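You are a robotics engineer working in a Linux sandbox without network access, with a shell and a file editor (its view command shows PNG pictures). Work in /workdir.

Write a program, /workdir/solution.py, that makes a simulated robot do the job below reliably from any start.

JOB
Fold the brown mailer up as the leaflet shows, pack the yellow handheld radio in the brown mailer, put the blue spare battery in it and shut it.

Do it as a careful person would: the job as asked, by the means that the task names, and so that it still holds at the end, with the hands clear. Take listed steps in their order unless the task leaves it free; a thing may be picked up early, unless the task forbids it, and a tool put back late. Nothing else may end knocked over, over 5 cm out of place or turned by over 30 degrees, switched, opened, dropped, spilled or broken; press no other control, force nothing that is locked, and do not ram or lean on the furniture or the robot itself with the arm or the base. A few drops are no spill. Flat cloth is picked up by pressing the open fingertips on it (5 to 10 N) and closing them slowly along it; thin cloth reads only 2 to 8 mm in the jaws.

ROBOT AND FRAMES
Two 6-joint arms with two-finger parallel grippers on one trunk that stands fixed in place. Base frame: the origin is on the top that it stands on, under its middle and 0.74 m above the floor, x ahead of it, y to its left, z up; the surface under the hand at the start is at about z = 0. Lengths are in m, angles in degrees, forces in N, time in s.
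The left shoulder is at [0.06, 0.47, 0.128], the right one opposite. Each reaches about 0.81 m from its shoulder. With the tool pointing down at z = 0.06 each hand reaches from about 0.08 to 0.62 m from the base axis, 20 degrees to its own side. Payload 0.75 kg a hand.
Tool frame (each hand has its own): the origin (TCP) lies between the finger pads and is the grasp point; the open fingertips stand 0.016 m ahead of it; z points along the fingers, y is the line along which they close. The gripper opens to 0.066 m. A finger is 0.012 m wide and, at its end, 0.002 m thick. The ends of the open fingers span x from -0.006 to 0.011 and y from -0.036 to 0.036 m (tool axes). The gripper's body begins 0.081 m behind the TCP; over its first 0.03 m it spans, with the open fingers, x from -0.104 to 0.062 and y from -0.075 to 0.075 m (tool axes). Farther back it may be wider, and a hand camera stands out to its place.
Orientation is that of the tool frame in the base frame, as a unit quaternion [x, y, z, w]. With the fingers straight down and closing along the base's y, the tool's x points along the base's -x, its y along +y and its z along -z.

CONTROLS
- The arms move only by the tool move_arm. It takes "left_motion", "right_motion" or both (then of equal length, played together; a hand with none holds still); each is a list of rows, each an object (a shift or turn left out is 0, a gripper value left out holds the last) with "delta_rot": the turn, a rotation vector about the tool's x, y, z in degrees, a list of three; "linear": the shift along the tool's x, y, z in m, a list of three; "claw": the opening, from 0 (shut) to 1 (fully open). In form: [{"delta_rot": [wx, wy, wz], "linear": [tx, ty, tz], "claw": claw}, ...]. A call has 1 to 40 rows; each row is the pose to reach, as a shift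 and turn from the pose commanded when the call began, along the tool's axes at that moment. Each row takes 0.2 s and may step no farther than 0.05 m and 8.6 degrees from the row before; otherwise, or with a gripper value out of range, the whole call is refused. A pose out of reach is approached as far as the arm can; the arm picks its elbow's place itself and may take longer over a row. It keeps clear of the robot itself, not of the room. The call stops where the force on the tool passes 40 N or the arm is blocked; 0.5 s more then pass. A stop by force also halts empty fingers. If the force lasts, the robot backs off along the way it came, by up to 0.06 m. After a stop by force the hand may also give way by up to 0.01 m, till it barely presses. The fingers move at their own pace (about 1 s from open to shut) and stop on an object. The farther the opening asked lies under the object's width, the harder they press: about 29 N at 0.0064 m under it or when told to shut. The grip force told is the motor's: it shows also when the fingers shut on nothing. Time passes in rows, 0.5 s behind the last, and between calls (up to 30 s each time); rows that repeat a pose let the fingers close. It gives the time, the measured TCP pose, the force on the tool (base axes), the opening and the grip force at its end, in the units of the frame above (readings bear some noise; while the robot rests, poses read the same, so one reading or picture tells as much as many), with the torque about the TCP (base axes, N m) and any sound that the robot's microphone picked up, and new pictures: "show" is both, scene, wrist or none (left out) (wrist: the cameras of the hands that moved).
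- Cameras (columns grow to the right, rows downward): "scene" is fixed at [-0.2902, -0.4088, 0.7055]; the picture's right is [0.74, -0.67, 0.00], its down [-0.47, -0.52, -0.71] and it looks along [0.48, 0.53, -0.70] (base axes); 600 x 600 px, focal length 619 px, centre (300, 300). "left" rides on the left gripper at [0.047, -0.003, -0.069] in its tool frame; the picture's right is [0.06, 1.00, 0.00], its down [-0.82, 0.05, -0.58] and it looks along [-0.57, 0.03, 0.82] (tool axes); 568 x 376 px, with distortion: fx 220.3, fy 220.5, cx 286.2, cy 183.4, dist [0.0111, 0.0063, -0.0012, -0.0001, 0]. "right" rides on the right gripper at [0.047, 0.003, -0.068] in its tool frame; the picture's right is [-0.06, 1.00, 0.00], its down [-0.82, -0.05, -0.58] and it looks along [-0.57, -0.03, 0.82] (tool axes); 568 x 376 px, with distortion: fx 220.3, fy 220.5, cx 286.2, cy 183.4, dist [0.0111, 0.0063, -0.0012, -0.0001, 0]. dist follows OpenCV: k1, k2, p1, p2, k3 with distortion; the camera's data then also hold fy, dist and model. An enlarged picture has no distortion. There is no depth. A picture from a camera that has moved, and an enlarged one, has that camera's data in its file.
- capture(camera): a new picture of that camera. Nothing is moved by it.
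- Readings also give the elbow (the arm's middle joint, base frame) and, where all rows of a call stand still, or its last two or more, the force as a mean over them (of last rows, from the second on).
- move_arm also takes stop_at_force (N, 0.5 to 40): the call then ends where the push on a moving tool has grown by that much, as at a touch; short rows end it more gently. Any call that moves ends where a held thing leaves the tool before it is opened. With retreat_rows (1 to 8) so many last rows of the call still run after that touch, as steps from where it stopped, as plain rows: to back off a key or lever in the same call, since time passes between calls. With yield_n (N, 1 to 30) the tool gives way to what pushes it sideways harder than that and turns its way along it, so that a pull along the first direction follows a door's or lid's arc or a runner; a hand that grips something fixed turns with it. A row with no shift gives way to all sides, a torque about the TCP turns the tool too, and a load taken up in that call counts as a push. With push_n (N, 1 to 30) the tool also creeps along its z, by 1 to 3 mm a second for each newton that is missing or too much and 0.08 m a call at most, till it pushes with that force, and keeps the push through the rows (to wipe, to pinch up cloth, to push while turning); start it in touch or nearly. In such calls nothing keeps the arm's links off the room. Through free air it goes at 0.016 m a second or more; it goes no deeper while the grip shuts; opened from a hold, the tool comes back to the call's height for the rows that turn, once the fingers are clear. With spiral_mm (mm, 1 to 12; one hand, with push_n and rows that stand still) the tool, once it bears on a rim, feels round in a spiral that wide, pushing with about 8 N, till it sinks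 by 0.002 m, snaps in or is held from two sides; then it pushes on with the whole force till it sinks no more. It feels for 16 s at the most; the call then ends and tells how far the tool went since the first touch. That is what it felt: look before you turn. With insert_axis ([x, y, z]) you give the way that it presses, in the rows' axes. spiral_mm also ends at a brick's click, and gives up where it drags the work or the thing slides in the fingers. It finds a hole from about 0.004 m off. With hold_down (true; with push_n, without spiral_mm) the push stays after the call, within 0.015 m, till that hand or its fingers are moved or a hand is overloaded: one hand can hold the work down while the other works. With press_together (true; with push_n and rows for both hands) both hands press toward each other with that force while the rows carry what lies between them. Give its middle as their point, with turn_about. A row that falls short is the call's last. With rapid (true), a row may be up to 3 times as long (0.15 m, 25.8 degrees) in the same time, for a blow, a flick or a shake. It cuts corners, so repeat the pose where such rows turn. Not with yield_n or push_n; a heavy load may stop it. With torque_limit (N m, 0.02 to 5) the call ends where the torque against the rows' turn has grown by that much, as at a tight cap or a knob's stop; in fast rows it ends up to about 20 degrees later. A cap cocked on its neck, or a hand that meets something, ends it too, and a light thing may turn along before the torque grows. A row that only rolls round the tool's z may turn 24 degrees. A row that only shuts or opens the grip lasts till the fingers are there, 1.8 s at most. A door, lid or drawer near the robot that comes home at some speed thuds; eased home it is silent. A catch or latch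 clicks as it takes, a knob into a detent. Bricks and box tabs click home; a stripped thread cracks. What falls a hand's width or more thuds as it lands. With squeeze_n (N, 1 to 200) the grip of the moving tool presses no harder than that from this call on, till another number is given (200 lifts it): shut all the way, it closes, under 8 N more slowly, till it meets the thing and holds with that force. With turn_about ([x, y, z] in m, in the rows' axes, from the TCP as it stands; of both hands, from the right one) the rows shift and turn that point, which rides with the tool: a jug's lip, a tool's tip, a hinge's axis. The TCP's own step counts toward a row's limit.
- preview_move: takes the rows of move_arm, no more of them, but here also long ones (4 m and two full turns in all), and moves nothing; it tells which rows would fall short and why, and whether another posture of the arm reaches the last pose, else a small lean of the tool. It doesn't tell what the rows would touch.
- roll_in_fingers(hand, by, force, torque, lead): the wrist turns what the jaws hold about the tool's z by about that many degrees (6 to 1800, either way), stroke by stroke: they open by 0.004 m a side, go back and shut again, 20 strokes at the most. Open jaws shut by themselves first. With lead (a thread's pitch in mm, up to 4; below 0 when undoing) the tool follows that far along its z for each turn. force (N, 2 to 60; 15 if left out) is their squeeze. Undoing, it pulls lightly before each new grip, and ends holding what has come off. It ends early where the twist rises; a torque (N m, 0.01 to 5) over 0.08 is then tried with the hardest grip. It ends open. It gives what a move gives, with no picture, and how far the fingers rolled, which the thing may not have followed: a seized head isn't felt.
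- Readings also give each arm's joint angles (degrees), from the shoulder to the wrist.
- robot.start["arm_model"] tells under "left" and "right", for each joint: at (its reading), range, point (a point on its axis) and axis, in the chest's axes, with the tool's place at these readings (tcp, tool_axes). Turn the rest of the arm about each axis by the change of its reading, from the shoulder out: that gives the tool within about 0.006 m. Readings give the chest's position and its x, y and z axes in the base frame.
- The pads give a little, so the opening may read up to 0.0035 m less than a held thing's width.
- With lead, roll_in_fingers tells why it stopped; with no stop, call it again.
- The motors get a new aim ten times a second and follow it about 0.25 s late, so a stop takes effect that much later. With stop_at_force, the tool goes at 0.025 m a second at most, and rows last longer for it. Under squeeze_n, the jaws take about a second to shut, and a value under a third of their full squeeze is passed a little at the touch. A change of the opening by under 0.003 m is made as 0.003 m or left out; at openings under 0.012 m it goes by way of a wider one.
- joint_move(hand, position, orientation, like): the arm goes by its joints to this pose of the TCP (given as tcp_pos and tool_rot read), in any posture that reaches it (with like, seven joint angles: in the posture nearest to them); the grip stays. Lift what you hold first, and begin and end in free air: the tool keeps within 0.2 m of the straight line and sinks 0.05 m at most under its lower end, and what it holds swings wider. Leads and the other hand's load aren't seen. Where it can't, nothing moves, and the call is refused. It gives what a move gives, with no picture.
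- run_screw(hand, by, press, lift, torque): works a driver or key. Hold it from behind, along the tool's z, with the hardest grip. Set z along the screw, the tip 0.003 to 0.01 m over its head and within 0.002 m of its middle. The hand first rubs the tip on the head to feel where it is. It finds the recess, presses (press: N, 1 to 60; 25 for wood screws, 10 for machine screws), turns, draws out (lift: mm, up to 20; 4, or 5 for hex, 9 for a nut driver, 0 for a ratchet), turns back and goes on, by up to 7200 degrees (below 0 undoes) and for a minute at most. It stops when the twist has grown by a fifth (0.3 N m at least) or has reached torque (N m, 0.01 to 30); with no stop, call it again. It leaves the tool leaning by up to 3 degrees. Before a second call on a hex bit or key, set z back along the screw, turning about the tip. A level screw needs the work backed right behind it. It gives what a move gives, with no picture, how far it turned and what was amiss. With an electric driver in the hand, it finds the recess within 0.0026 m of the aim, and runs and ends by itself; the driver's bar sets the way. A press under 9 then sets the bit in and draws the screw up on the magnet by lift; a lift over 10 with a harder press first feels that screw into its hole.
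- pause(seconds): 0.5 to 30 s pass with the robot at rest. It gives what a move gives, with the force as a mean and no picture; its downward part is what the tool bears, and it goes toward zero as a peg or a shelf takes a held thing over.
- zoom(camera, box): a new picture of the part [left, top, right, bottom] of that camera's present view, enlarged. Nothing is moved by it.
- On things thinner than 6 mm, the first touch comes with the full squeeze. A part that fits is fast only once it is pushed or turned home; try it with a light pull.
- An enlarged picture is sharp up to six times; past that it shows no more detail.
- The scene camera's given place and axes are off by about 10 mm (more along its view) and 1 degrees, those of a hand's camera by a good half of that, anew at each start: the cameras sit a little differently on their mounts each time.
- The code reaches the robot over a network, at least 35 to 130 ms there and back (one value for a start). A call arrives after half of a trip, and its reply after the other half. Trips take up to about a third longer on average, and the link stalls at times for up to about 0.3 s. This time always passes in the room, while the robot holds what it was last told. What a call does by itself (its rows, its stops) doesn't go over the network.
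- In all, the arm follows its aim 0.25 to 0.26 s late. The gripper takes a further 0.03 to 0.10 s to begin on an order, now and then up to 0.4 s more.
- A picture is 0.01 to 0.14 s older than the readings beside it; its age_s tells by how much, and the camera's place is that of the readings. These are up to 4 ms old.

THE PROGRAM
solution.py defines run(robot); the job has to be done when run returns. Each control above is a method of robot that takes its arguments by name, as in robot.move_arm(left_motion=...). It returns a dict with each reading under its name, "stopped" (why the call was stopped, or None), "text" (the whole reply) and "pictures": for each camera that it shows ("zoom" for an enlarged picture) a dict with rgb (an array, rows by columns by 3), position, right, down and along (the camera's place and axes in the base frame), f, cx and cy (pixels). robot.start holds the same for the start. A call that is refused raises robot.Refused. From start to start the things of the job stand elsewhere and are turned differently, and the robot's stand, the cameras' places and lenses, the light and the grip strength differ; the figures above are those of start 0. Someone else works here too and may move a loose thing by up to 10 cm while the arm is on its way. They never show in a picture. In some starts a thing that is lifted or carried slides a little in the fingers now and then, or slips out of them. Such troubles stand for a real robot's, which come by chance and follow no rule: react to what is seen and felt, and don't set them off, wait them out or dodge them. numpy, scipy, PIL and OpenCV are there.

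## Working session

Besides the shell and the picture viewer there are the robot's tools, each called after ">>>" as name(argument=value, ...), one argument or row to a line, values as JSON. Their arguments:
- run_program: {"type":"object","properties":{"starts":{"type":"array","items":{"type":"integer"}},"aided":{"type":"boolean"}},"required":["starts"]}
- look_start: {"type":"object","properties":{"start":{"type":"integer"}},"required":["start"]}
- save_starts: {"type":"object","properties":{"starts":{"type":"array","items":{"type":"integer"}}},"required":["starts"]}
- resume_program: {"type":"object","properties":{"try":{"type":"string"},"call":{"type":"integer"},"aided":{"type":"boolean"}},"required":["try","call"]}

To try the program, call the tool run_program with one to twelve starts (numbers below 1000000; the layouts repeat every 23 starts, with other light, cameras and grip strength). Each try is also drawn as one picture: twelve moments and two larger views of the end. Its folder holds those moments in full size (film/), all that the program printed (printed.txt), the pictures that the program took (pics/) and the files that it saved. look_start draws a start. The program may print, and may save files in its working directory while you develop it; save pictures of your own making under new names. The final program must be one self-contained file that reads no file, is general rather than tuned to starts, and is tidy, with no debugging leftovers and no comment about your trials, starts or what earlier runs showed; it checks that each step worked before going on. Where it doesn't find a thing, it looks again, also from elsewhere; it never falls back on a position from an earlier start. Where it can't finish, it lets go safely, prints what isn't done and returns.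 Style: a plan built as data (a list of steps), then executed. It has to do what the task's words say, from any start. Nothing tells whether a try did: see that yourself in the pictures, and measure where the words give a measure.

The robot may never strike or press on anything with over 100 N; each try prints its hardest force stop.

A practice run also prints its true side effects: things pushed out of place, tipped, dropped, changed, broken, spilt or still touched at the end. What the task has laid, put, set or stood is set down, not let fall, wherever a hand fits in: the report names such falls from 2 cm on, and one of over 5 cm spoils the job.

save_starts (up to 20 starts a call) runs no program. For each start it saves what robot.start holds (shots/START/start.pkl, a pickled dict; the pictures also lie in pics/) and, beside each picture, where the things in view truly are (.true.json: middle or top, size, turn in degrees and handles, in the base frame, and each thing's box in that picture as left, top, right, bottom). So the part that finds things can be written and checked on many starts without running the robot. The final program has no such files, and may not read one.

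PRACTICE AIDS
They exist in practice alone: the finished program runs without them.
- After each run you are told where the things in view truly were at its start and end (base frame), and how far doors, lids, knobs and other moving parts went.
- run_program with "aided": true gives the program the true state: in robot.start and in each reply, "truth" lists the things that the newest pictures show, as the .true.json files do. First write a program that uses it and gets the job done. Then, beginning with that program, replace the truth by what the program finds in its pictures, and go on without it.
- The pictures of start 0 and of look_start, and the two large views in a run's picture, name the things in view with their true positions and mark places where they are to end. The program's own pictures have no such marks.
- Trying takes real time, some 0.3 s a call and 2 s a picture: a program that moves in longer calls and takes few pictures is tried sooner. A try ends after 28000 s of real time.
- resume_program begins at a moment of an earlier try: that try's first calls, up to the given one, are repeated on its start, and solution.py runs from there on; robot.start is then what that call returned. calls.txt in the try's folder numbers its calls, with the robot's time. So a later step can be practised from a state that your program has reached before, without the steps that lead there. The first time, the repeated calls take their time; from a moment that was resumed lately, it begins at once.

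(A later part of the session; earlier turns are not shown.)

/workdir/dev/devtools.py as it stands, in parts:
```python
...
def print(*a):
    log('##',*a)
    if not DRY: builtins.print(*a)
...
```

```bash
cd /workdir && python3 dev/ends.py 090 && python3 -c "
from PIL import Image; print(Image.open('tmp/ends.png').size)"; cat dev/ends.py | head -40; ls runs/090_start303; sed -n 1,5p runs/090_start303/calls.txt | cut -c1-300
```

```text
(1200, 600)
import cv2,glob,numpy as np,sys
rows=[]
for d in sorted(glob.glob(f'/workdir/runs/{sys.argv[1]}_start*')):
    F=sorted(glob.glob(d+'/pics/*.png'),key=lambda f:int(f.split('/')[-1].split('_')[0]))
    lone=[f for i,f in enumerate(F[:-1]) if f.endswith('right.png') and not F[i+1].endswith('scene.png')]
    a=cv2.resize(cv2.imread(lone[-1])[20:290,104:464],(200,150))
    b=cv2.resize(cv2.imread([f for f in F if f.endswith('right.png')][-1])[0:300,84:484],(200,150))
    t=np.hstack([a,b]); cv2.putText(t,d[-3:],(3,16),0,.6,(0,255,255),2); rows.append(t)
rows+=[0*rows[0]]*(-len(rows)%3)
cv2.imwrite('/workdir/tmp/ends.png',np.vstack([np.hstack(rows[i:i+3]) for i in range(0,len(rows),3)]))
calls.txt
film
film.png
pics
printed.txt
solution.py
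1 1.8 s joint_move
2 3.2 s joint_move
3 3.3 s capture
4 6.2 s move_arm
5 6.2 s capture
```

View /workdir/tmp/ends.png

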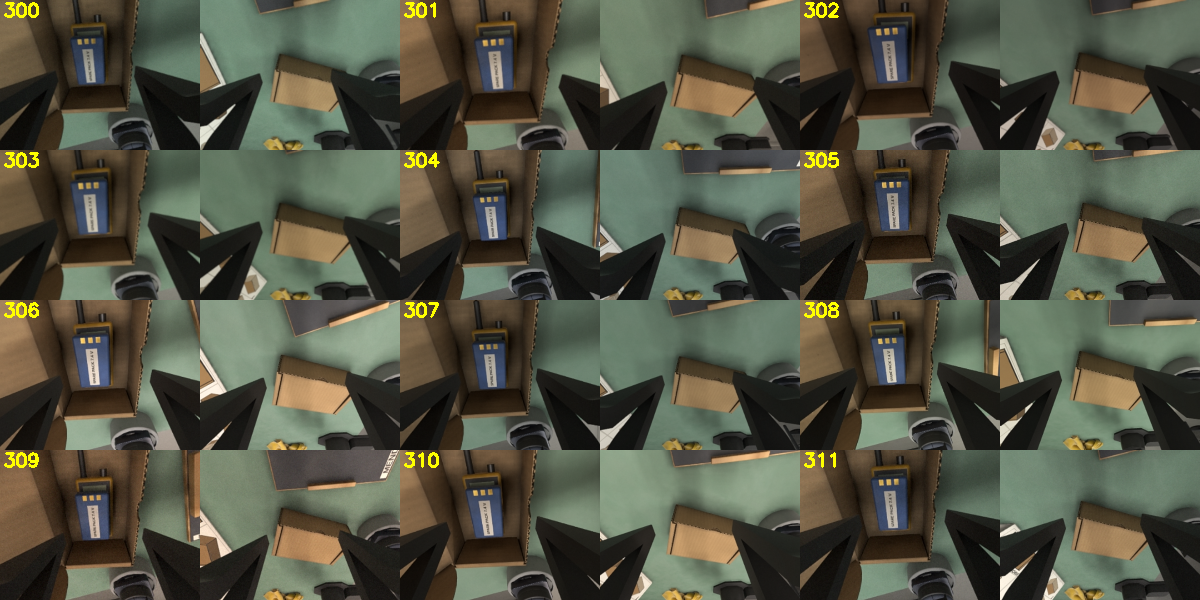

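```bash
cd /workdir && python3 - <<'E'
import re
for d in ('090_start303','088_start214','088_start222'):
    L=[l.split() for l in open(f'runs/{d}/calls.txt')]
    idx=[i for i in range(3,len(L)-1) if L[i][3]=='joint_move' and L[i+1][3]=='joint_move' and i>5]
    print(d,idx)
    for i in idx[:1]:
        print(' | '.join(f"{l[0]}:{l[1]}:{l[3][:4]}" for l in L[max(0,i-14):i+6]))
E
grep -n "crack\|scoop\|bear_down\|raise_front\|lean_front" runs/089_start222/log.txt | head -40 | cut -c1-200
```

```text
090_start303 [46, 412]
33:63.5:move | 34:65.3:move | 35:65.3:capt | 36:65.4:capt | 37:65.5:capt | 38:66.2:capt | 39:66.2:capt | 40:66.3:capt | 41:69.3:move | 42:70.6:move | 43:71.4:move | 44:73.4:move | 45:74.4:move | 46:76.2:move | 47:77.0:join | 48:77.8:join | 49:79.6:move | 50:82.0:move | 51:83.2:move | 52:84.7:move
088_start214 [254, 424]
241:385.4:capt | 242:385.5:capt | 243:385.6:capt | 244:387.2:move | 245:391.1:move | 246:392.1:move | 247:394.7:move | 248:396.0:move | 249:396.1:capt | 250:396.1:capt | 251:398.8:move | 252:399.7:move | 253:400.7:move | 254:402.5:move | 255:403.3:join | 256:404.0:join | 257:405.8:move | 258:408.1:move | 259:409.5:move | 260:410.7:move
088_start222 [102, 430]
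89:145.8:move | 90:146.8:move | 91:148.6:move | 92:149.6:move | 93:152.0:move | 94:153.4:move | 95:154.8:move | 96:155.6:move | 97:157.0:move | 98:157.1:capt | 99:157.2:capt | 100:158.9:move | 101:159.9:move | 102:161.9:move | 103:162.7:join | 104:163.5:join | 105:165.3:move | 106:167.9:move | 107:169.3:move | 108:170.7:move
32:49 bear_down<scoop_front~ r[40,-11,19]e[-2,-1,3]F[0,-7,1]w0 > 
33:50 bear_down<scoop_front r[37,-5,4]e[1,0,1]F[2,-9,7]w0 > 
34:51 bear_down<scoop_front r[37,-5,4]e[1,0,0]F[3,-6,17]w0 > 
35:52 approach<crack~ l[-131,27,15]e[-1,2,3]F[1,0,1]w66 > 
36:55 crack<scoop_front l[-119,25,0]e[0,0,-1]F[-17,6,8]w66 r[38,-4,4]e[2,1,0]F[6,0,16]w0 > 
37:56 crack<scoop_front l[-95,27,40]e[12,2,-1]F[-1,0,-2]w66 > mai[147,143,2,-24,0] front=5
38:57 scoop_front<raise_front l[-133,22,32]e[1,-3,-1]F[1,-4,0]w66 r[39,-5,4]e[3,0,0]F[1,2,14]w0 > 
39:58 approach<crack~ l[-131,23,15]e[-1,-2,2]F[0,0,2]w66 > 
40:61 crack<scoop_front l[-114,29,0]e[5,4,-1]F[-12,4,6]w66 r[39,-4,4]e[3,1,0]F[5,-2,13]w0 > 
41:62 crack<scoop_front l[-102,30,37]e[5,5,-3]F[-6,1,-5]w66 > mai[149,142,2,-25,0] front=40
42:63 scoop_front<raise_front l[-132,26,32]e[1,1,-1]F[3,-3,0]w66 r[35,-5,4]e[5,0,0]F[2,-2,14]w0 > front=15
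43:64 approach<crack~ l[-128,26,14]e[1,1,2]F[0,-1,2]w66 > 
44:67 crack<scoop_front l[-111,27,0]e[8,2,0]F[-8,3,1]w66 r[35,-5,4]e[5,0,0]F[5,-3,15]w0 > 
45:68 crack<scoop_front l[-101,26,38]e[6,1,-3]F[-2,0,-5]w66 > back=4 mai[149,142,5,-25,4] front=43
46:69 scoop_front<raise_front l[-133,22,33]e[0,-3,0]F[3,-3,-1]w66 r[26,-5,4]e[4,0,0]F[2,-4,16]w0 > back=0 mai[149,142,2,-25,0] front=18
47:70 scoop_front<raise_front l[-66,20,26]e[-6,-5,1]F[-8,3,1]w21 > front=81
48:71 lean_front<scoop_front l[-62,21,26]e[-3,-4,1]F[0,-3,1]w2 > mai[152,142,2,-26,0]
49:72 release<scoop_front r[59,-29,78]e[2,0,0]F[0,8,0]w0 > mai[154,142,2,-25,0] front=79
50:73 bear_down<raise_front~ r[131,-58,16]e[-1,0,-2]F[0,1,1]w0 > 
51:74 bear_down<raise_front r[131,-55,5]e[1,0,1]F[2,-6,11]w0 > 
52:75 bear_down<raise_front r[131,-55,5]e[1,0,0]F[2,-5,16]w0 > 
53:76 raise_front l[-12,24,32]e[-10,-1,-5]F[-9,3,23]w42 > mai[157,144,2,-25,0] front=144 Lfe=-13 Rfe=-13
54:78 raise_front l[-72,23,125]e[-1,-2,0]F[1,0,-3]w40 > front=88 Lfe=-16 Rfe=-16
56:80 retire<raise_front~ l[-12,158,172]e[-1,0,2]F[3,-2,2]w66 r[107,-118,173]e[1,-1,3]F[0,2,-1]w66 > 
63:90 lean_front<hold_front l[-57,25,23]e[-1,0,-2]F[-1,-1,11]w2 > 
65:92 lean_front<hold_floor l[-58,25,24]e[-1,0,-2]F[1,-1,11]w2 > 
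67:94 bear_down<hold_floor~ l[37,38,20]e[3,-2,2]F[1,0,1]w6 > 
68:95 bear_down<hold_floor l[38,39,4]e[0,-1,1]F[-5,1,14]w6 > 
69:96 bear_down<hold_floor l[38,39,4]e[0,-1,0]F[-2,-1,22]w6 > 
72:100 approach<crack~ r[292,-24,11]e[0,1,-2]F[0,1,0]w66 > 
73:102 crack<lift_lid r[280,-26,3]e[-1,-1,2]F[10,-5,5]w66 l[38,38,4]e[-1,-1,0]F[-4,-1,17]w6 > 
74:103 crack<lift_lid r[276,-27,49]e[-1,-2,3]F[7,-2,-1]w66 > back=6 lid=8 tuck=3
84:115 lean_front<hold_front l[-57,26,24]e[-1,1,-1]F[-1,0,7]w2 > front=85
86:117 lean_front<hold_floor l[-57,26,24]e[-1,1,-2]F[2,-1,12]w2 > 
88:119 bear_down<hold_floor~ l[35,38,19]e[0,-2,1]F[0,0,2]w6 > 
89:120 bear_down<hold_floor l[38,39,5]e[0,-1,1]F[-4,3,16]w6 > 
90:121 bear_down<hold_floor l[37,39,5]e[-1,-1,0]F[-1,-2,18]w6 > 
101:134 lean_front<hold_front l[-58,48,31]e[-2,-2,-1]F[-3,-2,10]w2 > front=86
134:174 lean_front<hold_front r[-56,-49,30]e[1,1,-2]F[-2,7,9]w2 > front=86
158:204 bear_down<lift_side~ l[0,43,16]e[0,0,-2]F[0,1,1]w0 > 
```

View /workdir/runs/090_start303/film.png

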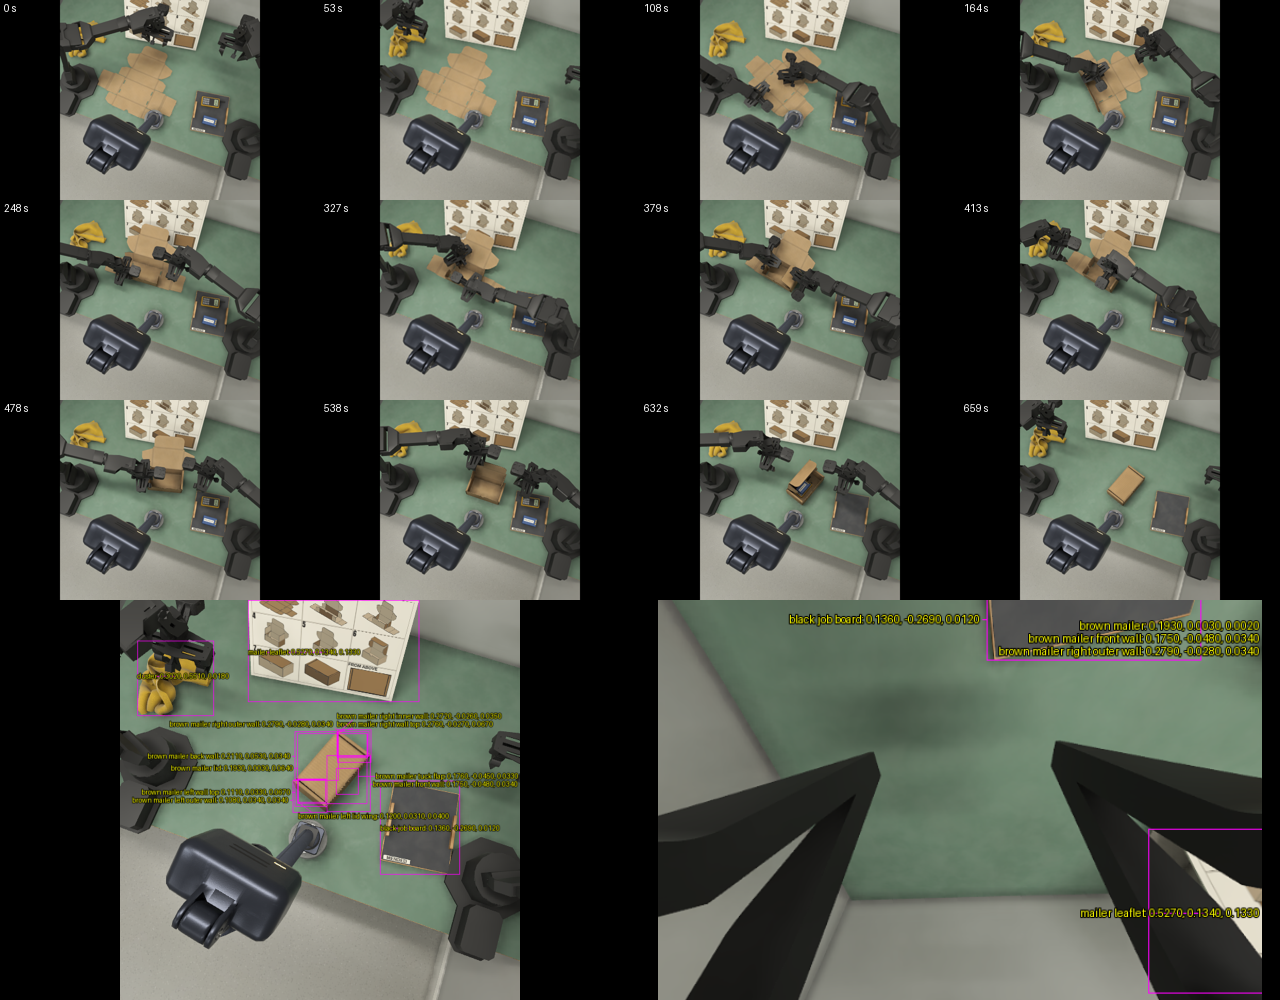

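```bash
cd /workdir && ls tmp | grep -i "leaf" ; ls runs/*/pics/*zoom* 2>/dev/null | head -12; cmp solution.py runs/090_start311/solution.py && echo "solution.py is the file last run"; grep -n "open(\|import os\|pickle\|truth" solution.py; python3 -m pyflakes solution.py 2>/dev/null | head
```

```text
leaf.png
runs/004_start1/pics/004_zoom.json
runs/004_start1/pics/004_zoom.png
runs/004_start1/pics/005_zoom.json
runs/004_start1/pics/005_zoom.png
runs/004_start1/pics/006_zoom.json
runs/004_start1/pics/006_zoom.png
runs/004_start1/pics/007_zoom.json
runs/004_start1/pics/007_zoom.png
runs/004_start1/pics/008_zoom.json
runs/004_start1/pics/008_zoom.png
runs/004_start1/pics/009_zoom.json
runs/004_start1/pics/009_zoom.png
solution.py is the file last run
```

View /workdir/tmp/leaf.png

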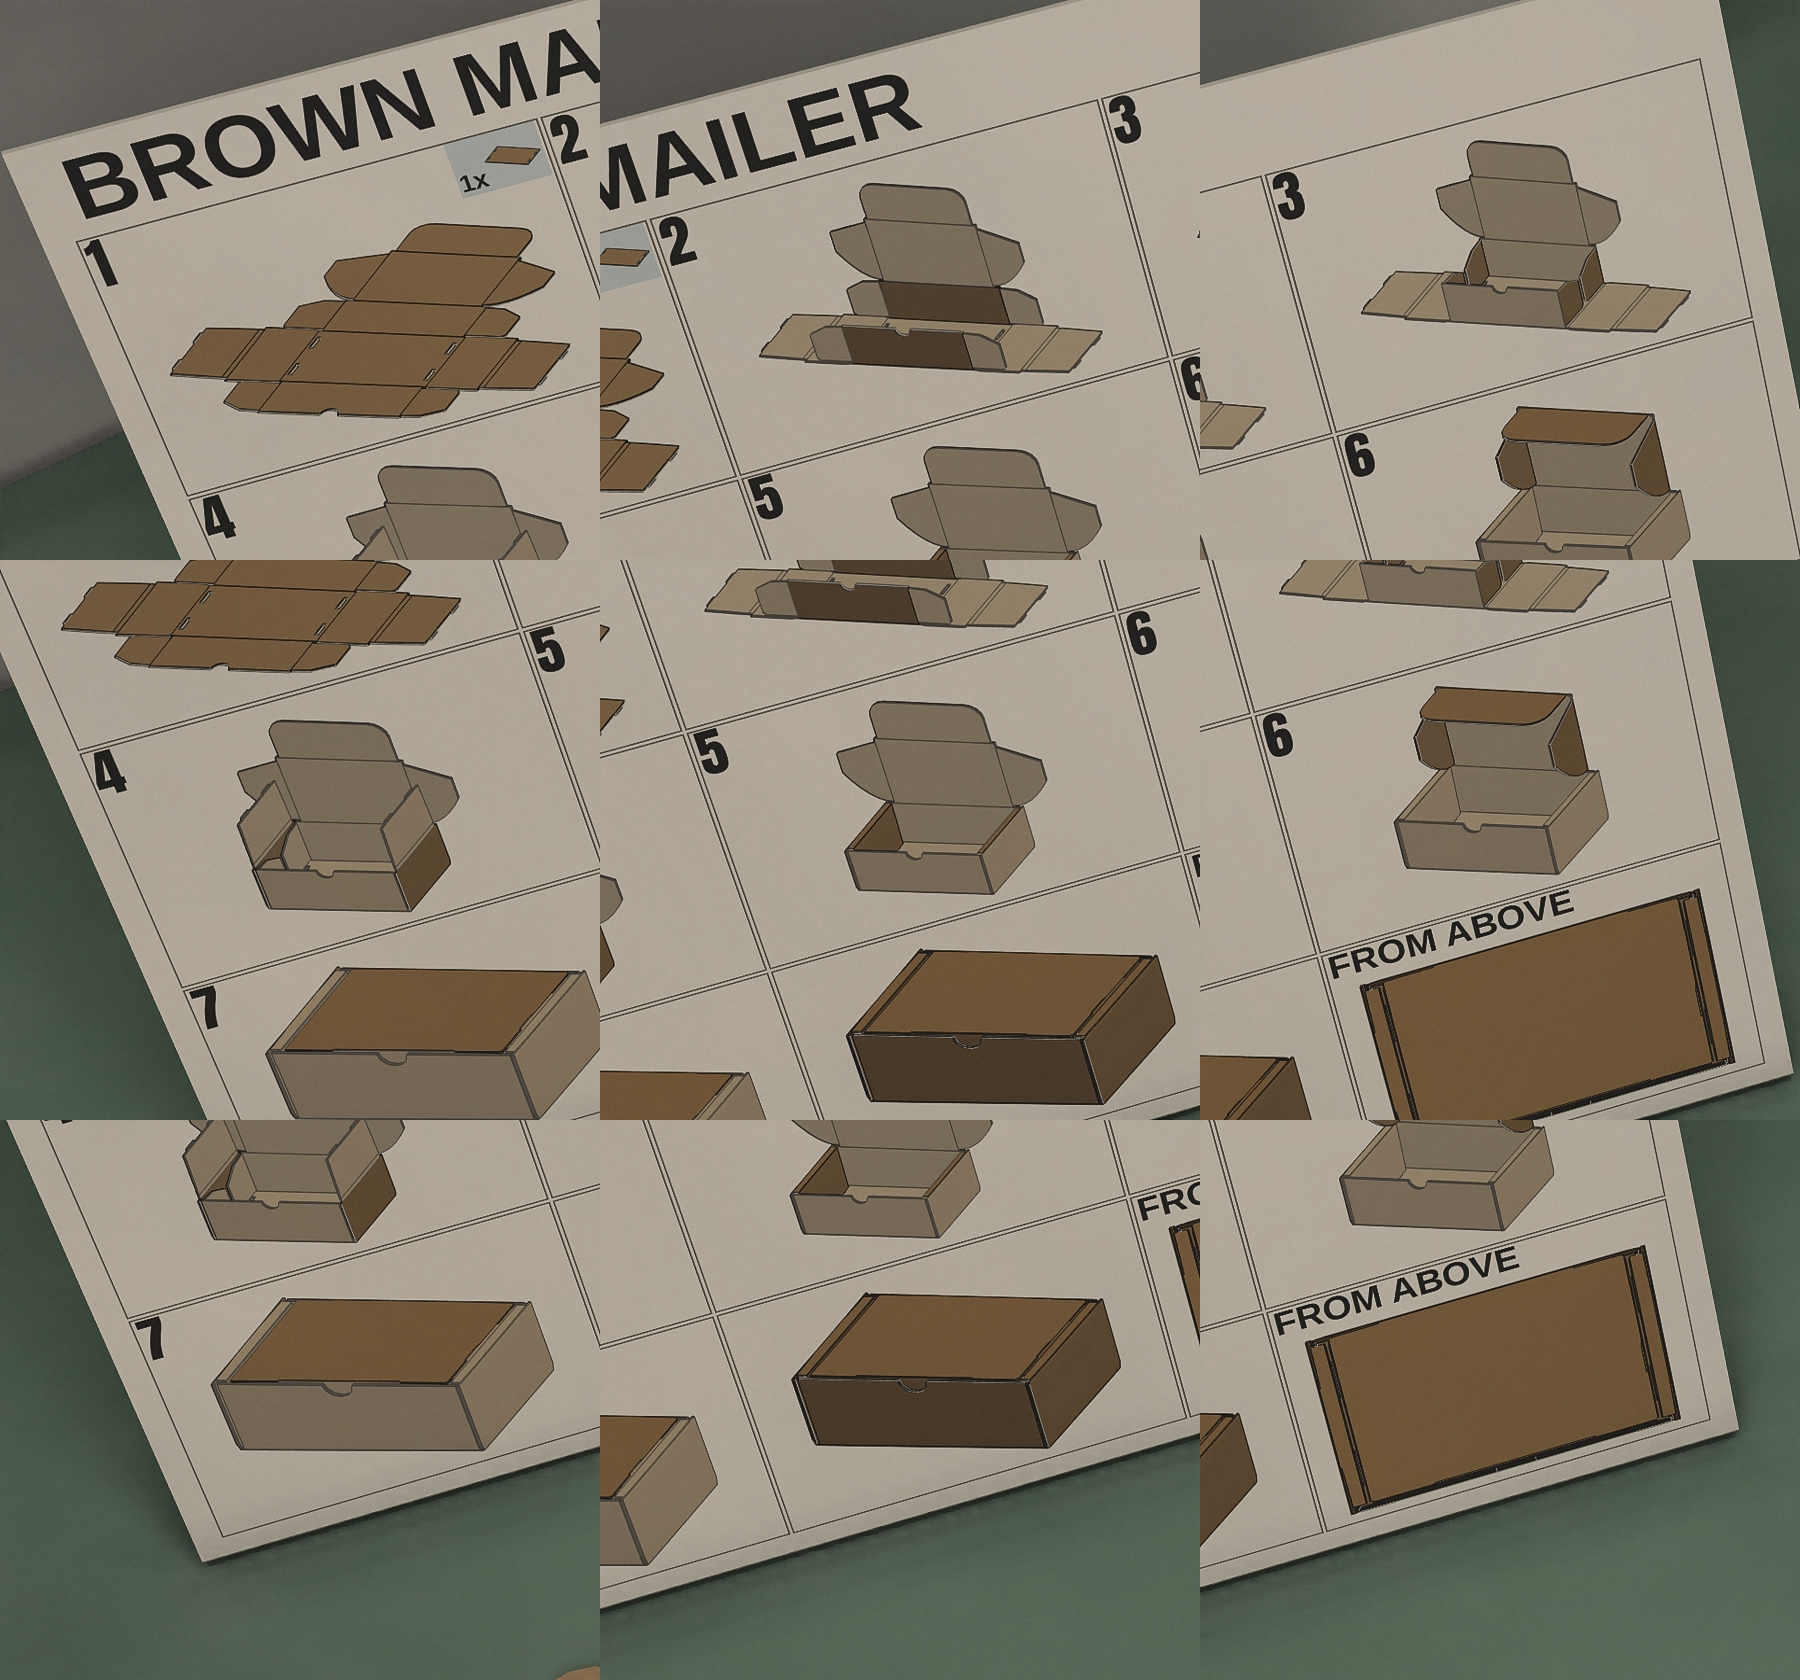

